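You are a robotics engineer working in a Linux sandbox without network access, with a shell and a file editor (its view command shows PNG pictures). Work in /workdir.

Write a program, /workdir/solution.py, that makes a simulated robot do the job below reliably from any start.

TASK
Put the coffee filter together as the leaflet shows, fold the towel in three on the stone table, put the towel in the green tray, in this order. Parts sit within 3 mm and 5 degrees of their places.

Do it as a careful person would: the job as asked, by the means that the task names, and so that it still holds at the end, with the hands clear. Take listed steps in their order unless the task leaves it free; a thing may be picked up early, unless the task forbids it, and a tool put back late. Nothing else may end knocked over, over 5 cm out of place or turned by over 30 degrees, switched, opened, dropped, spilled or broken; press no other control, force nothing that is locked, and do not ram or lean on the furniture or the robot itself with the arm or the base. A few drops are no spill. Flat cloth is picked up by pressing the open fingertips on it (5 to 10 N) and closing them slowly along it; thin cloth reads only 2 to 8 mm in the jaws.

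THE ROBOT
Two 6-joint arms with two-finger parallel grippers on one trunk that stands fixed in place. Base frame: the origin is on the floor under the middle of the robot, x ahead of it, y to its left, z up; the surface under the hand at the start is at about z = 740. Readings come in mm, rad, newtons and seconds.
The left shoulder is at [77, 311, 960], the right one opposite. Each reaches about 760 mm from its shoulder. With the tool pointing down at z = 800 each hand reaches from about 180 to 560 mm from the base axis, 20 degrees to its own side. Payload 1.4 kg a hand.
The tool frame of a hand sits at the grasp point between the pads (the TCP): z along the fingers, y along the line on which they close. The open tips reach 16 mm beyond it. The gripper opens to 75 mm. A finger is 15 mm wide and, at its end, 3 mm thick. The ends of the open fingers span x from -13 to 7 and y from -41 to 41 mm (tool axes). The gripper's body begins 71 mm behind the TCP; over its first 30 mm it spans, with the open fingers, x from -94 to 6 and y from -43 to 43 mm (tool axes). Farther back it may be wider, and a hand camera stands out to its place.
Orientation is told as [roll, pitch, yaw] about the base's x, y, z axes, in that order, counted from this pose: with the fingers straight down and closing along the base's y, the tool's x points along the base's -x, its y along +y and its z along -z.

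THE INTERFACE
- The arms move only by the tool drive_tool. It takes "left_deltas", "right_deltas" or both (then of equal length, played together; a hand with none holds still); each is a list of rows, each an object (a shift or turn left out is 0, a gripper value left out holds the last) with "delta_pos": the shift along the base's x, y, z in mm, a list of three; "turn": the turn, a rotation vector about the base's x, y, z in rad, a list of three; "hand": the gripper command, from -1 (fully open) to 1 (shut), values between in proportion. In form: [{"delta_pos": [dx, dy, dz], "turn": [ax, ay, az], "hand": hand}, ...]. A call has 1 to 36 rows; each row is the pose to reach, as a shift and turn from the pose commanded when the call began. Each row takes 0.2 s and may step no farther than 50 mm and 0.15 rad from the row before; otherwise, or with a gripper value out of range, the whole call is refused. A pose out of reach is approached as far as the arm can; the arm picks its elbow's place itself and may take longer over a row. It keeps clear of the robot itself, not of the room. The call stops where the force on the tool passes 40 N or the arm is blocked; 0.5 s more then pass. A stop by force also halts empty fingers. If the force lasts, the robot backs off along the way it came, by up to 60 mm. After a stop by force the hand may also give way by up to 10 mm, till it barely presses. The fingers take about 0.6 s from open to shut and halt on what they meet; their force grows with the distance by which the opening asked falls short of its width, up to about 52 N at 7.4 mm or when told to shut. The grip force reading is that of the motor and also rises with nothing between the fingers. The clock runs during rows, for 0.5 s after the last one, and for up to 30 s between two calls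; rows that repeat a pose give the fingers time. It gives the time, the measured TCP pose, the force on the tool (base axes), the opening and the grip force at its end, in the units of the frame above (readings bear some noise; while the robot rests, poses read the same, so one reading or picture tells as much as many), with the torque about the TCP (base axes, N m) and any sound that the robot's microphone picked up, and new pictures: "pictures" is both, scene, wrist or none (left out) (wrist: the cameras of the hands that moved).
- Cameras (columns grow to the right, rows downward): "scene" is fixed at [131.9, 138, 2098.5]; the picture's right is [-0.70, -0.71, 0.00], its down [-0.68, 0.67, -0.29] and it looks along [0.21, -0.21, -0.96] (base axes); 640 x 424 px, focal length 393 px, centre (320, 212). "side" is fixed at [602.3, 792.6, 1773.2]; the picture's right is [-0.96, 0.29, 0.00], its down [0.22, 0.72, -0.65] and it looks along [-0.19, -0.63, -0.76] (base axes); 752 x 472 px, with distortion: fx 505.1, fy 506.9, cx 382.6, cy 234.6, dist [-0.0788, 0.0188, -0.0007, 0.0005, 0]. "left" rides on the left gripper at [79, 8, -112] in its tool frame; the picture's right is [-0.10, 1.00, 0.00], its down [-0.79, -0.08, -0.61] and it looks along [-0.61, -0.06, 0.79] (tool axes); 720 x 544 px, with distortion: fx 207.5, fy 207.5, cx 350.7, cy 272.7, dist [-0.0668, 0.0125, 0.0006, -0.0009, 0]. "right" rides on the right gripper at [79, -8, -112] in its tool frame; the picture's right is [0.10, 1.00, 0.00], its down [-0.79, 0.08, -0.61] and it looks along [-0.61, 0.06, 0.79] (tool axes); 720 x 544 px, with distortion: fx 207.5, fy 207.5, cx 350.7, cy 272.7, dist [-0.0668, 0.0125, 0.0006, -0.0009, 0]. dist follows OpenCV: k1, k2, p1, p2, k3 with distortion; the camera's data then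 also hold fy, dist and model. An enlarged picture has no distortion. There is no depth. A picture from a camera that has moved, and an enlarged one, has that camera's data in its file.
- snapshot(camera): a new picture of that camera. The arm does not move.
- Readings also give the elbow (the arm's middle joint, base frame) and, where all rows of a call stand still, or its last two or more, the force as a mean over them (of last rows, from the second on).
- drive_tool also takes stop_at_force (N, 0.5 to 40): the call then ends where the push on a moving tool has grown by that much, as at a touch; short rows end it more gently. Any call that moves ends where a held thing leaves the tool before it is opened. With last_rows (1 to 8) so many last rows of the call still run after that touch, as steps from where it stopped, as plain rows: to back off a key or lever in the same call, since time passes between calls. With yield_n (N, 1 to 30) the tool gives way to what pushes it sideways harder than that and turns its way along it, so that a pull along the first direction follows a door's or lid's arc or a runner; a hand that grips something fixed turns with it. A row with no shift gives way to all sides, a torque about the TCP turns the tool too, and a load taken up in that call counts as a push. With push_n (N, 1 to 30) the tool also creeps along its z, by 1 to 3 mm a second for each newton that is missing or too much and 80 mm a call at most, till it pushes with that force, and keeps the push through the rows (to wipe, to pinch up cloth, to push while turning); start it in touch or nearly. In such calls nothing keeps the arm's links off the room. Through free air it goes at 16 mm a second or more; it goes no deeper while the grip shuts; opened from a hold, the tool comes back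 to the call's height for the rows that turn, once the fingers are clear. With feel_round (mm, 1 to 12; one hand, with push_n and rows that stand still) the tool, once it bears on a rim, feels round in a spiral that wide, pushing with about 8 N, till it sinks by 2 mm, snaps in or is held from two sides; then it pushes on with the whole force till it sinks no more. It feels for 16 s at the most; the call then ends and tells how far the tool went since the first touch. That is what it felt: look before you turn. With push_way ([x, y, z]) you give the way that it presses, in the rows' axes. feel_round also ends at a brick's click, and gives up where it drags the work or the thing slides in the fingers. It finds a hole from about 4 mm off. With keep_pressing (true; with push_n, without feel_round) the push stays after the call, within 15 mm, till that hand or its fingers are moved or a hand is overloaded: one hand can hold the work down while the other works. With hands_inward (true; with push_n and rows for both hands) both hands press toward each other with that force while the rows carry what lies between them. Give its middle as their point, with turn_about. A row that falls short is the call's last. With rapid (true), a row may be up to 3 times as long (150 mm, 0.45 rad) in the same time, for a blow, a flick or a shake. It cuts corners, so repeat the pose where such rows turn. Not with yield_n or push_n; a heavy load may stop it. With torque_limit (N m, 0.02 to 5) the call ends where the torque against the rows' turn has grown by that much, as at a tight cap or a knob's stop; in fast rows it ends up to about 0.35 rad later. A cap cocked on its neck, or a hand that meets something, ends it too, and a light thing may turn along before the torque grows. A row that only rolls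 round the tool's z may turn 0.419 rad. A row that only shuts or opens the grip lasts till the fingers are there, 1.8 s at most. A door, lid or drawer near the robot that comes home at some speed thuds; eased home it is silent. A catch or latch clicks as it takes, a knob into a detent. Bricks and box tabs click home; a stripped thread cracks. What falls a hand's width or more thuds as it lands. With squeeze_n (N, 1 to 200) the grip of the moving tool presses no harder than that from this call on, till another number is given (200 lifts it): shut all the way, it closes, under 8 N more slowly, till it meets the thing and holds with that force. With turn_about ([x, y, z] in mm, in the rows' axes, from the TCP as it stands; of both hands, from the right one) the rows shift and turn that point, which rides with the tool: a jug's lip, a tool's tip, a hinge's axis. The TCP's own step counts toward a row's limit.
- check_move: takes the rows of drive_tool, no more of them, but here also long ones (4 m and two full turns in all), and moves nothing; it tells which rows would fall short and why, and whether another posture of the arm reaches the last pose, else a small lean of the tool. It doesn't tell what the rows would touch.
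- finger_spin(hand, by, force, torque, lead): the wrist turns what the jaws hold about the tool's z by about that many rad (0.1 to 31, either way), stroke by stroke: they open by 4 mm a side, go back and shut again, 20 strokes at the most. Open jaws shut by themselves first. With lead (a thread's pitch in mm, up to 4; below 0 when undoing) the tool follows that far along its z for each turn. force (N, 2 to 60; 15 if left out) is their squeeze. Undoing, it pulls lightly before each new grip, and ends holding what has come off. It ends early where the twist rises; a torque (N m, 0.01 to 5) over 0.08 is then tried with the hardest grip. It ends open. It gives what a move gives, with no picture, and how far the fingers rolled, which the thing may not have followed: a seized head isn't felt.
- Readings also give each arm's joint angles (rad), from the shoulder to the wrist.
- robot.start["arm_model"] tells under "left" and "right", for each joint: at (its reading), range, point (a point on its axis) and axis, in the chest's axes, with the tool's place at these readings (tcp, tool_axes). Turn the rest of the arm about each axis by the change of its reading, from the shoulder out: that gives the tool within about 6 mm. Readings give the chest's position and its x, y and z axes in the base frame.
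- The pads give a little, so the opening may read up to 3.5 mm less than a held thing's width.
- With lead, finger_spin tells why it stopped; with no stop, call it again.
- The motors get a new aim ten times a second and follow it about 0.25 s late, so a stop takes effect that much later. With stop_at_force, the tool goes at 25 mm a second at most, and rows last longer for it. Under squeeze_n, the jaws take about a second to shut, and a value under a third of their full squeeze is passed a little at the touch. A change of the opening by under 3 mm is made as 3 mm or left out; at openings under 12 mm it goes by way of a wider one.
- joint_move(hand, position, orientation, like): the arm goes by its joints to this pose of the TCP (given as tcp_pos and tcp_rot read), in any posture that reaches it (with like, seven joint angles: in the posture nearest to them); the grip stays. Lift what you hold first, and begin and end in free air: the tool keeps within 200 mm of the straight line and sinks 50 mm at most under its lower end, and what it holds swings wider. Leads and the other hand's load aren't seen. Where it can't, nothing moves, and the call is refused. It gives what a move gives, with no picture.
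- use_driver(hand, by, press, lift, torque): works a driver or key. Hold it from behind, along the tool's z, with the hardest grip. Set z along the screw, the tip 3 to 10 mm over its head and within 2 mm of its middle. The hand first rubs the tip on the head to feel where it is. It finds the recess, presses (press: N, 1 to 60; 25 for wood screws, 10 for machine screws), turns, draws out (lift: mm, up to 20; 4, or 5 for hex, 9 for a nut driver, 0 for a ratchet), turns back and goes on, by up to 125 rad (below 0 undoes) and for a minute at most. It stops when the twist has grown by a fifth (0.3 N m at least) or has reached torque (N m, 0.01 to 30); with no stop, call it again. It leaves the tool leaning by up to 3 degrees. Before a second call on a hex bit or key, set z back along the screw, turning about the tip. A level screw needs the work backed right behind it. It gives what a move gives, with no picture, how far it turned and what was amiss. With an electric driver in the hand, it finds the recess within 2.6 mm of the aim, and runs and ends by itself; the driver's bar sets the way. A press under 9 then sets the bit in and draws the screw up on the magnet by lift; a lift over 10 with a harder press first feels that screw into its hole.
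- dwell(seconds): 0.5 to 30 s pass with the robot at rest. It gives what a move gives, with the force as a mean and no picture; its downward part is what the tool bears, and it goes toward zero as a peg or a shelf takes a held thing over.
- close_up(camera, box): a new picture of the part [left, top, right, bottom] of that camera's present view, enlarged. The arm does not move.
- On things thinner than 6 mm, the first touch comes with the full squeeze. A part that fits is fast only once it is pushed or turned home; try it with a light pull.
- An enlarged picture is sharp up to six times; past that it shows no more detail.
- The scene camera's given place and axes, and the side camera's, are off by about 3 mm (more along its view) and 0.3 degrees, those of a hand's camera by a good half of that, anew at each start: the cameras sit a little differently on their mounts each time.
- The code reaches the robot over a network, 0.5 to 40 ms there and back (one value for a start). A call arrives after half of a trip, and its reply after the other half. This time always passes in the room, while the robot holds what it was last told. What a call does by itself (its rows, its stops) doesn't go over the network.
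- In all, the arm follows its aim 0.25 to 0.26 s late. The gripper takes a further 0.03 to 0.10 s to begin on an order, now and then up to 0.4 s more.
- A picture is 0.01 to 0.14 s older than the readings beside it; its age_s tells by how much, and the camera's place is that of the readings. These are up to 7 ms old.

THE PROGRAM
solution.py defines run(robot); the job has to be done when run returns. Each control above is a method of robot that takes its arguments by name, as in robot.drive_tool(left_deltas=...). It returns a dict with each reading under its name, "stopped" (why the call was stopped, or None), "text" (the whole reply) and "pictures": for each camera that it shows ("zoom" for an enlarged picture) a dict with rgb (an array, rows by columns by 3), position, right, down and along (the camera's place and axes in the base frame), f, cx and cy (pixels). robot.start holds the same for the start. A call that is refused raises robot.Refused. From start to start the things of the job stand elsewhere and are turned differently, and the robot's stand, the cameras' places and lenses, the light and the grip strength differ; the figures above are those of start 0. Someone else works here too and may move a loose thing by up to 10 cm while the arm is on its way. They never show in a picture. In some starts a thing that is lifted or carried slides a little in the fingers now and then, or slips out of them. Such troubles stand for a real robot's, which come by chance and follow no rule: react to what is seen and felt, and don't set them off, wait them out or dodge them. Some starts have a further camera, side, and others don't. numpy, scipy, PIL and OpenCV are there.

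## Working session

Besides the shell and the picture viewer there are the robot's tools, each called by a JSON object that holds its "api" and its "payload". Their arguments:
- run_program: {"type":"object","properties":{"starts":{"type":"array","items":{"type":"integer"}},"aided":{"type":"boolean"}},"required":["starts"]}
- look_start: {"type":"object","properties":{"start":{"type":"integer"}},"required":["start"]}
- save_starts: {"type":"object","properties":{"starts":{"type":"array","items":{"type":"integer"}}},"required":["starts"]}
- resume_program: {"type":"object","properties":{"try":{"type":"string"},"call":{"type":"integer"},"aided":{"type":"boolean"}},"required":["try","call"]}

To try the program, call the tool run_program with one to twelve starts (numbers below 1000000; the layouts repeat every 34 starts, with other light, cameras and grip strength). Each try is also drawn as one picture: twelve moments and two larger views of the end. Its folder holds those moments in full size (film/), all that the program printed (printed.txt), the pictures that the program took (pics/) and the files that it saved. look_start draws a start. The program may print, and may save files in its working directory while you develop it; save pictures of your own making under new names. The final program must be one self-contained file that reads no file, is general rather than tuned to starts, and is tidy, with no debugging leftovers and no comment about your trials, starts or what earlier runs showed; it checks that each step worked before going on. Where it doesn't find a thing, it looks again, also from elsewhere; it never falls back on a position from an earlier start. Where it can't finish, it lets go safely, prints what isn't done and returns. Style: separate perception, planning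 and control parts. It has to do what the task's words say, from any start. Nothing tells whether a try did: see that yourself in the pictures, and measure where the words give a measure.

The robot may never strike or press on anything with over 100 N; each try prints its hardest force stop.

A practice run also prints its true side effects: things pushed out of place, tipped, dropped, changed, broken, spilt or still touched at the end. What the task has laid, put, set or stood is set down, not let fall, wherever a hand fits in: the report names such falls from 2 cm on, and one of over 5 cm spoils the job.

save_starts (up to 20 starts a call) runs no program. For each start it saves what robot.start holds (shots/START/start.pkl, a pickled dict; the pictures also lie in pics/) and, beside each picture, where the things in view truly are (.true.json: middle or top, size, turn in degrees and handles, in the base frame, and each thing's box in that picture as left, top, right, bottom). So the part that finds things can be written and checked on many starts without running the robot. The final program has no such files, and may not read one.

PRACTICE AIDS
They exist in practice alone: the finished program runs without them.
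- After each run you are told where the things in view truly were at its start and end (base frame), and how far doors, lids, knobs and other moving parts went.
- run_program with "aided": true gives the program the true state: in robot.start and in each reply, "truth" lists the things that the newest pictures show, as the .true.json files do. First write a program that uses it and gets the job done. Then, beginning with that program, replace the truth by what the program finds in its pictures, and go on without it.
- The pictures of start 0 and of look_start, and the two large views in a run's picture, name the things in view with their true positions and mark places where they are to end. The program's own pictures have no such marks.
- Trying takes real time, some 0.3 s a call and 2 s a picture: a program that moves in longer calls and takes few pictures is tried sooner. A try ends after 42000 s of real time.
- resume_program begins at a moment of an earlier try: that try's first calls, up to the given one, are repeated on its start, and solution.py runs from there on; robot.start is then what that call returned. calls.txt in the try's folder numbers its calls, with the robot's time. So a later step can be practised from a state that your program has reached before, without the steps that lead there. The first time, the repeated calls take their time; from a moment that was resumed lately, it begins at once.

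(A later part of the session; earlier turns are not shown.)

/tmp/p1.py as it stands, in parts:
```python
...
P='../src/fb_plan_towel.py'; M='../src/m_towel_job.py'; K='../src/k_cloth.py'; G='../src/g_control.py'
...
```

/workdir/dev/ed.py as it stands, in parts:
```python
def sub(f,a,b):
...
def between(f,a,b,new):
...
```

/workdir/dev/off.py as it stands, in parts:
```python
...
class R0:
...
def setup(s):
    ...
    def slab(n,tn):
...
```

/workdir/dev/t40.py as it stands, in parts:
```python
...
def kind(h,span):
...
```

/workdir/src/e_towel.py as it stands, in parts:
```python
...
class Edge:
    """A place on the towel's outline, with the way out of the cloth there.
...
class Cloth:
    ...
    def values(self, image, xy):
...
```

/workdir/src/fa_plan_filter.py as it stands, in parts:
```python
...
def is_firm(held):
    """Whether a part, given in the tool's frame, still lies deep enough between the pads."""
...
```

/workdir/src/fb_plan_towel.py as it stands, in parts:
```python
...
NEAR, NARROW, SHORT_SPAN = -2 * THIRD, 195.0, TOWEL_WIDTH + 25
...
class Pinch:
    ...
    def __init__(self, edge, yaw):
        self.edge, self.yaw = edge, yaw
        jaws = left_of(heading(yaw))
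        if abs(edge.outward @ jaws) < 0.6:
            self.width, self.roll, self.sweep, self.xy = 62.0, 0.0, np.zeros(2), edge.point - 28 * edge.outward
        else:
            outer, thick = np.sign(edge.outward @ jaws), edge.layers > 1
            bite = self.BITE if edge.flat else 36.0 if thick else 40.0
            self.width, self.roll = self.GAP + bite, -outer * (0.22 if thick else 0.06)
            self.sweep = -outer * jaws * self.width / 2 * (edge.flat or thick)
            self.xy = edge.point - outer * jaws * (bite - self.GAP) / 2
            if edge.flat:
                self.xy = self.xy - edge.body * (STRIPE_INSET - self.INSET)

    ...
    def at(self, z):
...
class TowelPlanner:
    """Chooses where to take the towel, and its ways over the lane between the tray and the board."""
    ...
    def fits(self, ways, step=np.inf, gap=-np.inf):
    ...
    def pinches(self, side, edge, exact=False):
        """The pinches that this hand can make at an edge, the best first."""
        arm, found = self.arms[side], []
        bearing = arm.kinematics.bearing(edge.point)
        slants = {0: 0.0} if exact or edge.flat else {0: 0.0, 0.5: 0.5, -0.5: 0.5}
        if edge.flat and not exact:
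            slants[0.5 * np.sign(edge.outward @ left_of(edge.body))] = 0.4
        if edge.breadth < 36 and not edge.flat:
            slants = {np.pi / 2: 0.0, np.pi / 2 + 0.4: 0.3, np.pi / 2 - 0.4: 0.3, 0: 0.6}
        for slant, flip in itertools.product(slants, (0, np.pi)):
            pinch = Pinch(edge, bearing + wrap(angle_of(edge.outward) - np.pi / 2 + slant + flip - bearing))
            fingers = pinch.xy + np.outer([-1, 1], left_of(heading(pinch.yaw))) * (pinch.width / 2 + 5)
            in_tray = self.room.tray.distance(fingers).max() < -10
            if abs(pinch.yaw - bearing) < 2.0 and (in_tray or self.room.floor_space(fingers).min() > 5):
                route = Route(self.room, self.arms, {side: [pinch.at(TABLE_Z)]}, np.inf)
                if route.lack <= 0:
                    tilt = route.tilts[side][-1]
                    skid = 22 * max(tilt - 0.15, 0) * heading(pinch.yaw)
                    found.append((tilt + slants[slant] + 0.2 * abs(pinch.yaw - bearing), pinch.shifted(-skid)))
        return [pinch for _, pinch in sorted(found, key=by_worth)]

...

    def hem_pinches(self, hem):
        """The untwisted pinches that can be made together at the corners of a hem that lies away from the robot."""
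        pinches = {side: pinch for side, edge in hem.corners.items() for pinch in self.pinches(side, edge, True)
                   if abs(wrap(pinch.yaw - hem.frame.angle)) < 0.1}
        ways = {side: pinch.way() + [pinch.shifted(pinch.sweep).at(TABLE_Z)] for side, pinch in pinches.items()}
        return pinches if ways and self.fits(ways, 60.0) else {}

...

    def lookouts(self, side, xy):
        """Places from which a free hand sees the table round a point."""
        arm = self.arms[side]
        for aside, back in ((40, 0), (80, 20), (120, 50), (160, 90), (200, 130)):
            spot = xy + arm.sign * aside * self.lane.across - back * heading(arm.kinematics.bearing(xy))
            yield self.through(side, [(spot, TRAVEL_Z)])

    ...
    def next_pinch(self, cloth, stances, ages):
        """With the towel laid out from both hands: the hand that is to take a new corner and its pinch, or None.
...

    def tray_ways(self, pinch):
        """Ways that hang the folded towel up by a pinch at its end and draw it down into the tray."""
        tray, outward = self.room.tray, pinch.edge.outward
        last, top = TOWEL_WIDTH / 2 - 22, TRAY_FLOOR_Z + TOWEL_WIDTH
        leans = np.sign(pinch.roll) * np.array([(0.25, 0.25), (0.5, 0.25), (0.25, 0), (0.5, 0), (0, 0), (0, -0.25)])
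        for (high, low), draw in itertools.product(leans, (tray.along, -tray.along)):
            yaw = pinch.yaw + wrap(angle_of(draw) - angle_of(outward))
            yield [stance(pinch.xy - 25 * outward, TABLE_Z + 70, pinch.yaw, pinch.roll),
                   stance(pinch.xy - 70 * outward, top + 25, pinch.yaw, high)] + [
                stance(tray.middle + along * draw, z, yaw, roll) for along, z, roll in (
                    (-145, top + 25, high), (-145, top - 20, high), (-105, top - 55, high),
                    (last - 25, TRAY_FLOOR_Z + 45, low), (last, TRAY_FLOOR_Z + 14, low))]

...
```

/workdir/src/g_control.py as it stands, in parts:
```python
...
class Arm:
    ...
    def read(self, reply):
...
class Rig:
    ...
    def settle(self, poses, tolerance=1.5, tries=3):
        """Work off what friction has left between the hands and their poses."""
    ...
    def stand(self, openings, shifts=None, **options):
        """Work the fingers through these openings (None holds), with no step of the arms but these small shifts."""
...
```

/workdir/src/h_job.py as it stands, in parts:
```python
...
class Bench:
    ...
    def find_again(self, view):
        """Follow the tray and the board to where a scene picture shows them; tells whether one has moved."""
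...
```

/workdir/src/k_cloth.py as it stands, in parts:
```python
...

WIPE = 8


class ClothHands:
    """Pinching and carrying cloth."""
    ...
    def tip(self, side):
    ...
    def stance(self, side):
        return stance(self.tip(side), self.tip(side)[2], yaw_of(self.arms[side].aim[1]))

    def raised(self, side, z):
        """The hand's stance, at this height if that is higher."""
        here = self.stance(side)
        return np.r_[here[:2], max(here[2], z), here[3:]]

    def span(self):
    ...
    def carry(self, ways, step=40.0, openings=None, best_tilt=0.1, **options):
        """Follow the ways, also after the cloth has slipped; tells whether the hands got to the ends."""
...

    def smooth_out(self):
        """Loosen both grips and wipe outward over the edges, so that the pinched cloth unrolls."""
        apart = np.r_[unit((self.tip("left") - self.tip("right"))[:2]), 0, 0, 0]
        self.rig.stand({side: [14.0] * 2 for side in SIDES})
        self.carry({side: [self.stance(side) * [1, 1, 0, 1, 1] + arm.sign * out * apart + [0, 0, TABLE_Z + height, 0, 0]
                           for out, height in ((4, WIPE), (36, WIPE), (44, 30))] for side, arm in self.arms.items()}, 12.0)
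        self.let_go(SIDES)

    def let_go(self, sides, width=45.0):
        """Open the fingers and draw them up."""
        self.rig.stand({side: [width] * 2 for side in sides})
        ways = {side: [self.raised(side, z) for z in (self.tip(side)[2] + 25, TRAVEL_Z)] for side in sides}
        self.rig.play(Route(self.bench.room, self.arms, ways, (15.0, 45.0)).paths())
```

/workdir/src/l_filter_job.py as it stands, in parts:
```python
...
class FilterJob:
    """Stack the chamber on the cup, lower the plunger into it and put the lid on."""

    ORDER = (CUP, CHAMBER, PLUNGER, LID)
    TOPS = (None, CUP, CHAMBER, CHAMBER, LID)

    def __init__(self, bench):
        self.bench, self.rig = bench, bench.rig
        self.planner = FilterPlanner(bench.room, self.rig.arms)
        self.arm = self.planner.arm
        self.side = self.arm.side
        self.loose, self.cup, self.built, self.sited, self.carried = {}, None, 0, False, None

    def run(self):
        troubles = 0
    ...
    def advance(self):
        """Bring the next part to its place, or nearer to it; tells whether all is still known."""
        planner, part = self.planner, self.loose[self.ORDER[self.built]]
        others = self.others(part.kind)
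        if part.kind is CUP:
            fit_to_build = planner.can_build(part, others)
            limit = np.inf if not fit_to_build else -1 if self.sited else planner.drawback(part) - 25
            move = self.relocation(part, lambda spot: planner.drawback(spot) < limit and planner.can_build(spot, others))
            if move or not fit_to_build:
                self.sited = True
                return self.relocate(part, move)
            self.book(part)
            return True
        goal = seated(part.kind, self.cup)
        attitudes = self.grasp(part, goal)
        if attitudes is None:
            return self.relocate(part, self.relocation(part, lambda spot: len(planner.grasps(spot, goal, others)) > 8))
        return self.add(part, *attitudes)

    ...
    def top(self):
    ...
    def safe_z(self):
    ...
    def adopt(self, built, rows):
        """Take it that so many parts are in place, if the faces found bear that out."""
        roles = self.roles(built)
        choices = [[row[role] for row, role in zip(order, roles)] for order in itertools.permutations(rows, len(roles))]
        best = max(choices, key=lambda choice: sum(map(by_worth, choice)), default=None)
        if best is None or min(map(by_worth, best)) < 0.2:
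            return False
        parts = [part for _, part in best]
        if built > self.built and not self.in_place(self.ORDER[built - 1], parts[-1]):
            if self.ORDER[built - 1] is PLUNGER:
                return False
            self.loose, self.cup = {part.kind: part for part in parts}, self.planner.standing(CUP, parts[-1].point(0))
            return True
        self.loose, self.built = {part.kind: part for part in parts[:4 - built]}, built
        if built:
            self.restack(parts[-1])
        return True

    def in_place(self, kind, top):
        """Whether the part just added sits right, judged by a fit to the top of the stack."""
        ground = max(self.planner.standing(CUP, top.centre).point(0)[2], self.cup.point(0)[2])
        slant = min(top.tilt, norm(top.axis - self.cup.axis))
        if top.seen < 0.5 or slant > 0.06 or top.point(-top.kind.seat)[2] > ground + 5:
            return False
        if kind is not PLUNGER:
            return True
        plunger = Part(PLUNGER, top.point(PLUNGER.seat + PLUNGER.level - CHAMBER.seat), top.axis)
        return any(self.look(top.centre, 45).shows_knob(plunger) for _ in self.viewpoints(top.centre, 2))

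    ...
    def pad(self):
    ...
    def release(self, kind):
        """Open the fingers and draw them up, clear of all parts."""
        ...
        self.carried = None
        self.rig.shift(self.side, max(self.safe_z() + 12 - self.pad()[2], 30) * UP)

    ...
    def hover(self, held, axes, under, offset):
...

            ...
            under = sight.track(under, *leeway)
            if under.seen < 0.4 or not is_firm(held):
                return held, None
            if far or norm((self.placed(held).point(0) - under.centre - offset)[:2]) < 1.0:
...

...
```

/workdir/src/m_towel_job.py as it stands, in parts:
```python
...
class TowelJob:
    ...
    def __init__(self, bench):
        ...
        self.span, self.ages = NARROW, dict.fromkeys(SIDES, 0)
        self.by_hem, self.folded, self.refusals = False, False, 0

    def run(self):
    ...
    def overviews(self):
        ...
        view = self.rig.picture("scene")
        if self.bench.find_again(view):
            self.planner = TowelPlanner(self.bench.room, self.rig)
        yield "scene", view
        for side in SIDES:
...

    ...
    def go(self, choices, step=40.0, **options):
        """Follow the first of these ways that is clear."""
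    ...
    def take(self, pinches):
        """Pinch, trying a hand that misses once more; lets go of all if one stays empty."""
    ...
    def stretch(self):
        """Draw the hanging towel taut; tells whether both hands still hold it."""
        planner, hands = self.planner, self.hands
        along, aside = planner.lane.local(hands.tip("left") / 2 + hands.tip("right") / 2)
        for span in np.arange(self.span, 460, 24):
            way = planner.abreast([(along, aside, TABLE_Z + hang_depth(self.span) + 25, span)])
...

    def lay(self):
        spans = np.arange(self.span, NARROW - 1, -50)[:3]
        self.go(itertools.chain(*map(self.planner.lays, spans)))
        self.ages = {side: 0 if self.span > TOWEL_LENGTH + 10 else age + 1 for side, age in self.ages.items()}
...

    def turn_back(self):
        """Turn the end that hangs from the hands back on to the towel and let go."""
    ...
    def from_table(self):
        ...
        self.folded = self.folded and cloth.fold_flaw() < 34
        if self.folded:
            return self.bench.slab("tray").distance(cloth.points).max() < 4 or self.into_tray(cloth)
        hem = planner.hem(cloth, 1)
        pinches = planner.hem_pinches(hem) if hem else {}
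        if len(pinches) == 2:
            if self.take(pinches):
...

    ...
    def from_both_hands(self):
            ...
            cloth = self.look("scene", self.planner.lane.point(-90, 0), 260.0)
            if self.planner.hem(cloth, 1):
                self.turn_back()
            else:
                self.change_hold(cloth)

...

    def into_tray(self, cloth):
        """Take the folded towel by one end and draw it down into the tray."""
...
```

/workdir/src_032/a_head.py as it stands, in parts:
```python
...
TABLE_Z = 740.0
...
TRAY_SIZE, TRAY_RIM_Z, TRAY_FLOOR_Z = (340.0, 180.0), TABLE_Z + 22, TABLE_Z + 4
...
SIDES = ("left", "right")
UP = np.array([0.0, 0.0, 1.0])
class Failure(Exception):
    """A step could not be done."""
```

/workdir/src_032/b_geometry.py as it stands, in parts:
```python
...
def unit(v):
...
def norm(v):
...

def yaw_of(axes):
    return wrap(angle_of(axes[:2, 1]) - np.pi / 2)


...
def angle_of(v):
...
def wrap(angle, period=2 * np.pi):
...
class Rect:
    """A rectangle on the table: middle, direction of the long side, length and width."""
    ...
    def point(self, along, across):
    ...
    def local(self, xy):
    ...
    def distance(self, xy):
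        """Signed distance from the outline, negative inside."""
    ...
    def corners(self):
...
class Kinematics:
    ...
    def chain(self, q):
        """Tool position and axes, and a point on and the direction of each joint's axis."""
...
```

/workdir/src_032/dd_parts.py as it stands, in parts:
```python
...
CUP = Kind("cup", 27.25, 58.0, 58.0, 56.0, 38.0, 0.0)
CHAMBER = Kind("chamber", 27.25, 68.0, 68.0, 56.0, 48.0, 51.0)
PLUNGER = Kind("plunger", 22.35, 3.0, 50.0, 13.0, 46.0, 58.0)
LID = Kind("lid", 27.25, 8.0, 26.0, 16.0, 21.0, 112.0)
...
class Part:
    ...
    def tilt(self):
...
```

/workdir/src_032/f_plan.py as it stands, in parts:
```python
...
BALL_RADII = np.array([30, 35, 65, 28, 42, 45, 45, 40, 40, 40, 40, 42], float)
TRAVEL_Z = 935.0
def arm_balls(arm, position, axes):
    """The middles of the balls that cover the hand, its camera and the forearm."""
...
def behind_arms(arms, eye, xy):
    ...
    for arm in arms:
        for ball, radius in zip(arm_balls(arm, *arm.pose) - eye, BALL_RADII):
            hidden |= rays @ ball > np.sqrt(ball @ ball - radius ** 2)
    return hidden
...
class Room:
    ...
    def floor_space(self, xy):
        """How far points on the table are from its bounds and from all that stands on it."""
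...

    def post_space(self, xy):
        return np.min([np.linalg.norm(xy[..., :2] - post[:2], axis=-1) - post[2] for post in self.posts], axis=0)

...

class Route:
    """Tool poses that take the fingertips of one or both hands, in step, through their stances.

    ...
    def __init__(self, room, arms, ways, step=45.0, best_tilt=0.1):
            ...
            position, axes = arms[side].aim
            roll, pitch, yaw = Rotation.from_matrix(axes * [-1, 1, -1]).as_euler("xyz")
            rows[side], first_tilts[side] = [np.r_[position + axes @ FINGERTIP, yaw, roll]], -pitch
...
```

```bash
cd /workdir/dev; cp -r ../src ../src_039; cat ed.py; cat > /tmp/p.py <<'E'
from ed import *
# --- geometry / routes
sub('b_geometry.py','''def yaw_of(axes):
    return wrap(angle_of(axes[:2, 1]) - np.pi / 2)
''','''def angles_of(axes):
    """The roll, pitch and yaw of tool axes."""
    return Rotation.from_matrix(axes * [-1.0, 1.0, -1.0]).as_euler("xyz")
''')
sub('f_plan.py','Rotation.from_matrix(axes * [-1, 1, -1]).as_euler("xyz")','angles_of(axes)')
sub('f_plan.py','''        for ball, radius in zip(arm_balls(arm, *arm.pose) - eye, BALL_RADII):
''','''        upper_arm = np.linspace(*arm.kinematics.chain(arm.angles)[2][1:3], 5)
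        for ball, radius in zip(np.r_[arm_balls(arm, *arm.pose), upper_arm] - eye, np.r_[BALL_RADII, 45, 45, 45, 55, 62]):
''')
sub('f_plan.py','''    def post_space(self, xy):
''','''    def finger_space(self, xy):
        """The same for a fingertip, which may also go into the tray but keeps wider of its rim."""
        return np.min([-self.table.distance(xy), abs(self.tray.distance(xy) + 2) - 12, self.board.distance(xy),
                       self.post_space(xy)], axis=0)

    def post_space(self, xy):
''')
# --- towel planner
sub('fb_plan_towel.py','''            bite = self.BITE if edge.flat else 36.0 if thick else 40.0
''','''            bite = self.BITE if edge.flat else 42.0 if thick else 40.0
''')
sub('fb_plan_towel.py','''            in_tray = self.room.tray.distance(fingers).max() < -10
            if abs(pinch.yaw - bearing) < 2.0 and (in_tray or self.room.floor_space(fingers).min() > 5):
''','''            astride = np.ptp(np.sign(self.room.tray.distance(fingers))) > 0
            if abs(pinch.yaw - bearing) < 2.0 and self.room.finger_space(fingers).min() > 5 and not astride:
''')
sub('fb_plan_towel.py','''    def hem_pinches(self, hem):
        """The untwisted pinches that can be made together at the corners of a hem that lies away from the robot."""
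        pinches = {side: pinch for side, edge in hem.corners.items() for pinch in self.pinches(side, edge, True)
                   if abs(wrap(pinch.yaw - hem.frame.angle)) < 0.1}
''','''    def side_pinches(self, edges, yaw):
        """The pinches that can be made together at the towel's left and right edges, with both hands facing one way."""
        pinches = {side: pinch for side, edge in edges.items() for pinch in self.pinches(side, edge, True)
                   if abs(wrap(pinch.yaw - yaw)) < 0.1}
''')
sub('fb_plan_towel.py','''    def lookouts(self, side, xy):
''','''    def leans(self, stances):
        """Ways in which the hands keep their holds but lean and turn outward, to leave room between them."""
        for leans in itertools.product((0.45, 0.25, 0.0), (-0.45, -0.25, 0.0)):
            yield {side: [np.r_[stances[side][:3], self.lane.angle + lean, -lean]] for side, lean in zip(SIDES, leans)}

    def lookouts(self, side, xy):
''')
s=open('../src/fb_plan_towel.py').read(); s=s[:s.index('    def tray_ways(self, pinch):')]
s+='''    def packet(self, cloth):
        """The rectangle of the folded towel, with its length pointing left and its width toward the robot."""
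        box = cloth.box()
        return Rect(box.middle, self.lane.angle + np.pi / 2 + wrap(box.angle - self.lane.angle - np.pi / 2, np.pi),
                    box.length, box.width)

    def draw_in(self, packet):
        """The pinches at the far corners of the folded towel, and the ways that draw it over the rim into the tray.

        The bottom layer hangs on the fold that is held, and nothing leaves the ground by more than the rim needs.
        """
        tray = self.room.tray
        tray = Rect(tray.middle, packet.angle + wrap(tray.angle - packet.angle, np.pi), *TRAY_SIZE)
        edges = {side: Edge(packet.point(arm.sign * packet.length / 2, 24 - packet.width / 2), arm.sign * packet.along,
                            layers=3) for side, arm in self.arms.items()}
        pinches, ways = self.side_pinches(edges, packet.angle - np.pi / 2), {}
        for side, pinch in pinches.items():
            first = pinch.xy + pinch.sweep
            last = tray.point(packet.local(first)[0], packet.local(edges[side].point)[1] - 4)
            ways[side] = [stance(first + share * (last - first), TABLE_Z + height, pinch.yaw, (1 - share) * pinch.roll)
                          for share, height in ((0.04, 40), (0.25, 54), (0.75, 48), (1.0, 16))]
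        return pinches, ways
'''
open('../src/fb_plan_towel.py','w').write(s)
open('../src/fc_plan_tray.py','w').write('''

# ======================================================================== planning: the tray

class TrayErrand:
    """The tray's trip round the far right corner of the folded towel to just beyond it, and home again.

    Only there do both hands reach it. The right hand slides it by its left rim, which comes to face the towel.
    """

    GAP = 28.0

    def __init__(self, tray, packet):
        self.home = Rect(tray.middle, packet.angle - np.pi / 2 + wrap(tray.angle - packet.angle + np.pi / 2, np.pi),
                         *TRAY_SIZE)
        self.pivot = packet.point(-packet.length / 2, -packet.width / 2)

    def dock(self, packet):
        return Rect(packet.point(0, -packet.width / 2 - self.GAP - TRAY_SIZE[1] / 2), packet.angle, *TRAY_SIZE)

    def courses(self, tray, goal):
        """Series of places that lead the tray to a goal; they differ in how far ahead it is at half the turn."""
        mean = self.home.angle + np.pi / 4
        start = Rect(tray.middle, mean + wrap(tray.angle - mean, np.pi), *TRAY_SIZE)
        first, last = start.local(self.pivot), goal.local(self.pivot)
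        halfways = [(along, TRAY_SIZE[1] / 2 + self.GAP) for along in (0, 30, -30, 60, -60, 90)]
        for halfway in halfways if abs(goal.angle - start.angle) > 0.6 else [(first + last) / 2]:
            pivots = np.r_[np.linspace(first, halfway, 5), np.linspace(halfway, last, 5)[1:]]
            yield [Rect(Rect(self.pivot, angle, 0, 0).point(*-pivot), angle, *TRAY_SIZE)
                   for angle, pivot in zip(np.linspace(start.angle, goal.angle, 9), pivots)]

    def way(self, planner, goal):
        """The stances of the hand that slides the tray to a goal with the least tilt."""
        room, choices = planner.room, []
        for course in self.courses(room.tray, goal):
            rims = np.concatenate([np.linspace(place.corners(), np.roll(place.corners(), 1, 0), 8) for place in course])
            space = np.min([25 - room.table.distance(rims), room.board.distance(rims), room.post_space(rims) - 10])
            for grip in (0, -40, -80, 40, -120) if space > 5 else ():
                way = [stance(place.point(grip, TRAY_SIZE[1] / 2 - 1.5), TRAY_FLOOR_Z + 6, place.angle) for place in course]
                route = Route(room, planner.arms, {"right": way}, np.inf)
                if route.lack <= 0:
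                    choices.append((abs(route.tilts["right"]).max() + abs(grip) / 300 - min(space, 45) / 100, way))
        for _, way in sorted(choices, key=by_worth):
            if planner.fits({"right": [at_height(way[0], TRAVEL_Z)] + way}, 60.0):
                return way
        raise Failure("the hand has no room to slide the tray")


def lies_at(place, goal, tolerance):
    """Whether a rectangle stands within so many mm of another all round."""
    return goal.distance(place.corners()).max() < tolerance
''')
sub('f_plan.py','''class Route:
''','''def at_height(place, z):
    """A stance over or under another."""
    return np.r_[place[:2], z, place[3:]]


class Route:
''')
# --- hands
sub('k_cloth.py','''WIPE = 8


''','')
sub('k_cloth.py','''        return stance(self.tip(side), self.tip(side)[2], yaw_of(self.arms[side].aim[1]))
''','''        roll, _, yaw = angles_of(self.arms[side].aim[1])
        return stance(self.tip(side), self.tip(side)[2], yaw, roll)
''')
sub('k_cloth.py','''        here = self.stance(side)
        return np.r_[here[:2], max(here[2], z), here[3:]]
''','''        return at_height(self.stance(side), max(self.tip(side)[2], z))
''')
between('k_cloth.py','    def smooth_out(self):','    def let_go(','''    def smooth_out(self, floor=TABLE_Z):
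        """Loosen both grips and wipe outward over the edges, as far as there is room, so that the cloth unrolls."""
        apart, ways = unit((self.tip("left") - self.tip("right"))[:2]), {}
        for side, arm in self.arms.items():
            here = self.stance(side)
            points = here[:2] + np.outer(np.arange(12, 58), arm.sign * apart)
            reach = np.argmax(np.r_[self.bench.room.finger_space(points), -1] < 0)
            ways[side] = [stance(here[:2] + arm.sign * min(out, reach) * apart, floor + height, *here[3:])
                          for out, height in ((4, 8), (38, 8), (45, 30))]
        self.rig.stand({side: [14.0] * 2 for side in SIDES})
        self.carry(ways, 12.0)
        self.let_go(SIDES, 20.0)

    def slide(self, way):
        """Take the tray by its rim with the right hand, slide it along a way and let go."""
        arm, width = self.arms["right"], 20.0
        self.carry({"right": [at_height(way[0], z) for z in (TRAVEL_Z, TRAY_RIM_Z + 12)]}, (45.0, 35.0), {"right": width})
        self.rig.settle({"right": arm.aim}, 1.5, 2)
        if self.carry({"right": way[:1]}, 10.0, stop_at_force=14.0):
            self.rig.stand({"right": [0.0] * 2}, squeeze_n=35.0)
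            self.carry({"right": [at_height(place, place[2] + 2) for place in way]}, 25.0)
        self.let_go(["right"], width)

''')
# --- job
sub('m_towel_job.py','''        self.by_hem, self.folded, self.refusals = False, False, 0
''','''        self.by_hem, self.folded, self.refusals, self.errand = False, False, 0, None
''')
sub('m_towel_job.py','''        if self.bench.find_again(view):
            self.planner = TowelPlanner(self.bench.room, self.rig)
''','''        if self.bench.find_again(view) and not self.errand:
            self.planner = TowelPlanner(self.bench.room, self.rig)
        self.planner.room = self.bench.room
''')
sub('m_towel_job.py','''        spans = np.arange(self.span, NARROW - 1, -50)[:3]
''','''        spans = np.arange(self.span - 18 * (self.span > SHORT_SPAN), NARROW - 1, -50)[:3]
''')
sub('m_towel_job.py','''        if self.folded:
            return self.bench.slab("tray").distance(cloth.points).max() < 4 or self.into_tray(cloth)
        hem = planner.hem(cloth, 1)
        pinches = planner.hem_pinches(hem) if hem else {}
''','''        if self.folded and planner.room.tray.distance(cloth.points).max() > 4:
            return self.into_tray(planner.packet(cloth))
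        if self.errand and not lies_at(planner.room.tray, self.errand.home, 15):
            return self.slide_tray(self.errand.home)
        if self.folded:
            return True
        if self.errand:
            self.errand, self.planner = None, TowelPlanner(self.bench.room, self.rig)
        hem = planner.hem(cloth, 1)
        pinches = planner.side_pinches(hem.corners, hem.frame.angle) if hem else {}
''')
sub('m_towel_job.py','''            if self.planner.hem(cloth, 1):
                self.turn_back()
''','''            if self.span < SHORT_SPAN and self.planner.hem(cloth, 1):
                self.turn_back()
''')
sub('m_towel_job.py','''        planner, hands = self.planner, self.hands
        side, pinch = (planner.next_pinch(''','''        planner, hands = self.planner, self.hands
        self.go(planner.leans({side: hands.stance(side) for side in SIDES}))
        side, pinch = (planner.next_pinch(''')
s=open('../src/m_towel_job.py').read(); s=s[:s.index('    def into_tray(self, cloth):')]
s+='''    def slide_tray(self, goal):
        self.hands.slide(self.errand.way(self.planner, goal))
        self.bench.slabs["tray"] = np.r_[goal.middle, goal.angle]

    def into_tray(self, packet):
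        """Bring the tray up behind the folded towel or, once it is there, draw the towel in."""
        tray = self.planner.room.tray
        self.errand = self.errand or TrayErrand(tray, packet)
        dock = self.errand.dock(packet)
        if not lies_at(tray, dock, 22) and tray.distance(packet.middle) > 0:
            return self.slide_tray(dock)
        pinches, ways = self.planner.draw_in(packet)
        if len(pinches) < 2:
            self.folded = False
        elif self.take(pinches):
            self.hands.carry(ways, 20.0)
            self.hands.smooth_out(TRAY_FLOOR_Z + 2)
'''
open('../src/m_towel_job.py','w').write(s)
# --- filter
sub('l_filter_job.py','''max(self.safe_z() + 12 - self.pad()[2], 30) * UP)''','''max(self.safe_z() + 12 - self.pad()[2], kind.height - kind.grip_level + 25) * UP)''')
sub('l_filter_job.py','''        planner, part = self.planner, self.loose[self.ORDER[self.built]]
''','''        planner, part = self.planner, self.loose.get(self.ORDER[self.built])
        if part is None:
            return False
''')
sub('l_filter_job.py','''        if built > self.built and not self.in_place(self.ORDER[built - 1], parts[-1]):
            if self.ORDER[built - 1] is PLUNGER:
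                return False
''','''        cocked = built and parts[-1].kind is CHAMBER and parts[-1].tilt > self.COCKED
        if cocked or built > self.built and not self.in_place(self.ORDER[built - 1], parts[-1]):
            if self.ORDER[built - 1] is PLUNGER and not cocked:
                return False
            self.built = 1 if cocked else self.built
''')
sub('l_filter_job.py','''    TOPS = (None, CUP, CHAMBER, CHAMBER, LID)
''','''    TOPS = (None, CUP, CHAMBER, CHAMBER, LID)
    COCKED = 0.11
''')
sub('l_filter_job.py','''        slant = min(top.tilt, norm(top.axis - self.cup.axis))
''','''        slant = min(top.tilt, max(norm(top.axis - self.cup.axis), top.tilt - 0.05))
''')
sub('l_filter_job.py','''            if under.seen < 0.4 or not is_firm(held):
''','''            if under.seen < 0.4 or far and under.tilt > self.COCKED or not is_firm(held):
''')
E
PYTHONPATH=.:$PYTHONPATH python3 /tmp/p.py; grep -n "yaw_of" ../src/*.py *.py | head; cat > t44.py <<'E'
from off import *
rng=np.random.default_rng(0)
for s in range(34):
    T,rig,B,sc=setup(s); rig.is_clear=lambda p:True; b=B.slab('board'); ls=np.sign(b.local(B.slab('tray').middle)[1]); B.posts=[(*b.point(60,-ls*10),32.,895.)]
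    try: P=TowelPlanner(B.room,rig)
    except Failure: print(s,'no lane'); continue
    L=P.lane; home=B.slabs['tray'].copy(); out=[]
    for da,dy,dt in ((0,0,0),(30,15,.1),(30,-15,-.1),(-30,0,0)):
        B.slabs['tray']=home.copy(); P.room=B.room
        pk=Rect(L.point(-205+da,dy),L.angle+np.pi/2+dt,285,130); E=TrayErrand(B.slab('tray'),pk); d=E.dock(pk)
        try: w=E.way(P,d); r=Route(P.room,P.arms,{'right':w},np.inf); o='g%d t%.2f'%(round(d.local(w[-1])[0]),abs(r.tilts['right']).max())
        except Failure: o='NOWAY'
        B.slabs['tray']=np.r_[d.middle,d.angle]; P.room=B.room; pi,ways=P.draw_in(pk)
        if len(pi)==2: r=Route(P.room,P.arms,{k:[pi[k].at(TABLE_Z)]+ways[k] for k in pi},np.inf); o+=' draw %d t%.2f'%(r.lack,max(abs(t).max() for t in r.tilts.values()))
        else: o+=' NOPINCH'
        try: E.way(P,E.home)
        except Failure: o+=' NOBACK'
        out.append(o)
    print('%2d'%s,' | '.join(out),flush=True)
E
time python3 t44.py
```

```text
def sub(f,a,b):
    f='/workdir/src/'+f if '/' not in f else f
    s=open(f).read(); assert s.count(a)>=1,(f,a); open(f,'w').write(s.replace(a,b))
def between(f,a,b,new):
    f='/workdir/src/'+f if '/' not in f else f
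    s=open(f).read(); i=s.index(a); j=s.index(b,i) if b else len(s); open(f,'w').write(s[:i]+new+s[j:])
e16.py:7:    C=tcorners(J); t=J.hands.tip(h); d=np.linalg.norm(C-t,axis=1); y=yaw_of(J.rig.arms[h].aim[1]); F=np.c_[heading(y),left_of(heading(y))]
t9.py:20:        out.append(k.name+' '+('NONE h%d'%np.isfinite(P.holds(p,list(parts.values())+st[-1:],35)[1]).sum() if a is None else tl(a[0],p)+' y%.1f n%d'%(wrap(yaw_of(a[0])-P.arm.kinematics.bearing(p.centre)),len(G)))+' v%d'%len(list(P.look_routes(p.centre,900,list(parts.values())+st[-1:]))))
 0 g0 t0.10 draw 0 t0.30 | g0 t0.10 draw 0 t0.30 | g0 t0.10 draw 0 t0.50 | g0 t0.10 draw 0 t0.20
 1 g0 t0.10 draw 0 t0.20 | NOWAY draw 0 t0.30 NOBACK | g0 t0.10 draw 0 t0.40 | g0 t0.10 draw 0 t0.10
 2 g0 t0.10 draw 0 t0.35 | g0 t0.10 draw 0 t0.45 | g0 t0.10 draw 0 t0.55 | g0 t0.10 draw 0 t0.25
 3 g0 t0.10 draw 0 t0.35 | g0 t0.15 draw 0 t0.50 | g0 t0.10 draw 0 t0.55 | g0 t0.10 draw 0 t0.25
 4 g0 t0.10 draw 0 t0.35 | g-40 t0.15 draw 0 t0.55 | g0 t0.10 draw 0 t0.55 | g0 t0.10 draw 0 t0.25
 5 g0 t0.10 draw 0 t0.55 | g0 t0.10 draw 0 t0.55 | g0 t0.10 draw 0 t0.80 | g0 t0.10 draw 0 t0.45
 6 g0 t0.10 draw 0 t0.40 | g-40 t0.20 draw 0 t0.60 | g0 t0.15 draw 0 t0.60 | g0 t0.10 draw 0 t0.30
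 7 g-80 t0.10 draw 0 t0.55 | g-40 t0.50 draw 0 t0.80 | g-80 t0.10 draw 0 t0.55 | g-40 t0.10 draw 0 t0.45
 8 g0 t0.10 draw 0 t0.40 | g-40 t0.10 draw 0 t0.60 | g0 t0.10 draw 0 t0.60 | g0 t0.10 draw 0 t0.30
 9 g0 t0.10 draw 0 t0.40 | g0 t0.20 draw 0 t0.55 | g0 t0.10 draw 0 t0.60 | g0 t0.10 draw 0 t0.30
10 g0 t0.10 draw 0 t0.35 | NOWAY draw 0 t0.35 NOBACK | g0 t0.10 draw 0 t0.55 | g0 t0.10 draw 0 t0.25
11 g0 t0.10 draw 0 t0.35 | g0 t0.10 draw 0 t0.35 | g0 t0.10 draw 0 t0.60 | g0 t0.10 draw 0 t0.25
12 g0 t0.10 draw 0 t0.15 | NOWAY draw 0 t0.40 NOBACK | g0 t0.10 draw 0 t0.30 | g0 t0.10 draw 0 t0.10
13 g0 t0.15 draw 0 t0.45 | g-80 t0.15 draw 0 t0.65 | g0 t0.20 draw 0 t0.50 | g0 t0.10 draw 0 t0.35
14 no lane
15 g0 t0.10 draw 0 t0.40 | g-40 t0.20 draw 0 t0.60 | g0 t0.15 draw 0 t0.60 | g0 t0.10 draw 0 t0.30
16 g0 t0.10 draw 0 t0.50 | g0 t0.10 draw 0 t0.55 | g0 t0.10 draw 0 t0.75 | g0 t0.10 draw 0 t0.40
17 g0 t0.10 draw 0 t0.45 | g0 t0.10 draw 0 t0.45 | g0 t0.10 draw 0 t0.65 | g0 t0.10 draw 0 t0.30
18 g0 t0.10 draw 0 t0.25 | NOWAY draw 0 t0.45 NOBACK | g0 t0.10 draw 0 t0.40 | g0 t0.10 draw 0 t0.10
19 g0 t0.10 draw 0 t0.15 | g0 t0.10 draw 0 t0.35 | g0 t0.10 draw 0 t0.35 | g0 t0.10 draw 0 t0.10
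20 g0 t0.10 draw 0 t0.35 | g-40 t0.10 draw 0 t0.55 | g0 t0.10 draw 0 t0.55 | g0 t0.10 draw 0 t0.25
21 g-80 t0.10 draw 0 t0.55 | NOWAY draw 0 t0.80 NOBACK | g-80 t0.15 draw 0 t0.60 | g-40 t0.15 draw 0 t0.45
22 g0 t0.10 draw 0 t0.40 | NOWAY draw 0 t0.60 NOBACK | g0 t0.15 draw 0 t0.60 | g0 t0.10 draw 0 t0.30
23 g0 t0.10 draw 0 t0.25 | NOWAY draw 0 t0.45 NOBACK | g0 t0.10 draw 0 t0.45 | g0 t0.10 draw 0 t0.15
24 g0 t0.10 draw 0 t0.20 | g0 t0.10 draw 0 t0.40 | g0 t0.10 draw 0 t0.40 | g0 t0.10 draw 0 t0.10
25 g0 t0.10 draw 0 t0.40 | g0 t0.10 draw 0 t0.40 | g0 t0.10 draw 0 t0.60 | g0 t0.10 draw 0 t0.30
26 g0 t0.10 draw 0 t0.40 | g0 t0.10 draw 0 t0.45 | g0 t0.10 draw 0 t0.60 | g0 t0.10 draw 0 t0.30
27 g0 t0.10 draw 0 t0.45 | g0 t0.20 draw 0 t0.60 | g0 t0.10 draw 0 t0.65 | g0 t0.10 draw 0 t0.30
28 g0 t0.10 draw 0 t0.40 | g-40 t0.20 draw 0 t0.60 | g0 t0.15 draw 0 t0.50 | g0 t0.10 draw 0 t0.25
29 g0 t0.10 draw 0 t0.35 | g0 t0.10 draw 0 t0.35 | g0 t0.10 draw 0 t0.55 | g0 t0.10 draw 0 t0.20
30 g0 t0.15 draw 0 t0.45 | NOWAY draw 0 t0.65 NOBACK | g0 t0.20 draw 0 t0.55 | g0 t0.10 draw 0 t0.30
31 g0 t0.10 draw 0 t0.40 | g0 t0.15 draw 0 t0.50 | g0 t0.10 draw 0 t0.60 | g0 t0.10 draw 0 t0.30
32 no lane
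33 g-40 t0.10 draw 0 t0.40 | g-80 t0.15 draw 0 t0.60 | g-40 t0.10 draw 0 t0.35 | g0 t0.15 draw 0 t0.25
real	0m25.904s
user	0m25.917s
sys	0m0.104s
```

```bash
cd /workdir; ls; ls dev src; wc -l src/*.py
```

```text
__pycache__
dev
notes
pics
runs
shots
solution.py
src
src_032
src_039
start0
dev:
S.py
cal0.py
cal1.py
cal10.pkl
cal2.py
cal23.pkl
cal27.pkl
cal3.py
calv.py
calw.py
calx.py
cl0.py
cl1.py
common.py
e1.py
e10.py
e11.py
e12.py
e13.py
e14.py
e15.py
e16.py
e17.py
e18.py
e19.py
e2.py
e20.py
e21.py
e22.py
e23.py
e3.py
e4.py
e5.py
e6.py
e7.py
e8.py
e9.py
ed.py
fl.py
harness.py
lg.sh
lib0.py
lib1.py
lib1b.py
m.png
m2.png
mk.sh
mont.py
off.py
pick.py
res.sh
t1.py
t10.py
t11.py
t12.py
t13.py
t14.py
t15.py
t16.py
t17.py
t18.py
t19.py
t2.py
t20.py
t21.py
t22.py
t23.py
t24.py
t25.py
t26.py
t27.py
t28.py
t29.py
t3.py
t30.py
t31.py
t32.py
t33.py
t34.py
t35.py
t36.py
t37.py
t38.py
t39.py
t4.py
t40.py
t41.py
t42.py
t43.py
t44.py
t5.py
t6.py
t7.py
t8.py
t9.py
tops.sh
tw.py
undefined.py
v1.py
v2.py
var_28.txt
var_29.txt
var_33.txt
var_34.txt
var_41.txt
vis.py
z_wrap.py

src:
a_head.py
b_geometry.py
d_room.py
dd_parts.py
e_towel.py
f_plan.py
fa_plan_filter.py
fb_plan_towel.py
fc_plan_tray.py
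g_control.py
h_job.py
k_cloth.py
l_filter_job.py
m_towel_job.py
n_run.py
    23 src/a_head.py
   279 src/b_geometry.py
   162 src/d_room.py
   105 src/dd_parts.py
   237 src/e_towel.py
   138 src/f_plan.py
   135 src/fa_plan_filter.py
   282 src/fb_plan_towel.py
    51 src/fc_plan_tray.py
   286 src/g_control.py
   120 src/h_job.py
   111 src/k_cloth.py
   377 src/l_filter_job.py
   260 src/m_towel_job.py
    22 src/n_run.py
  2588 total
```

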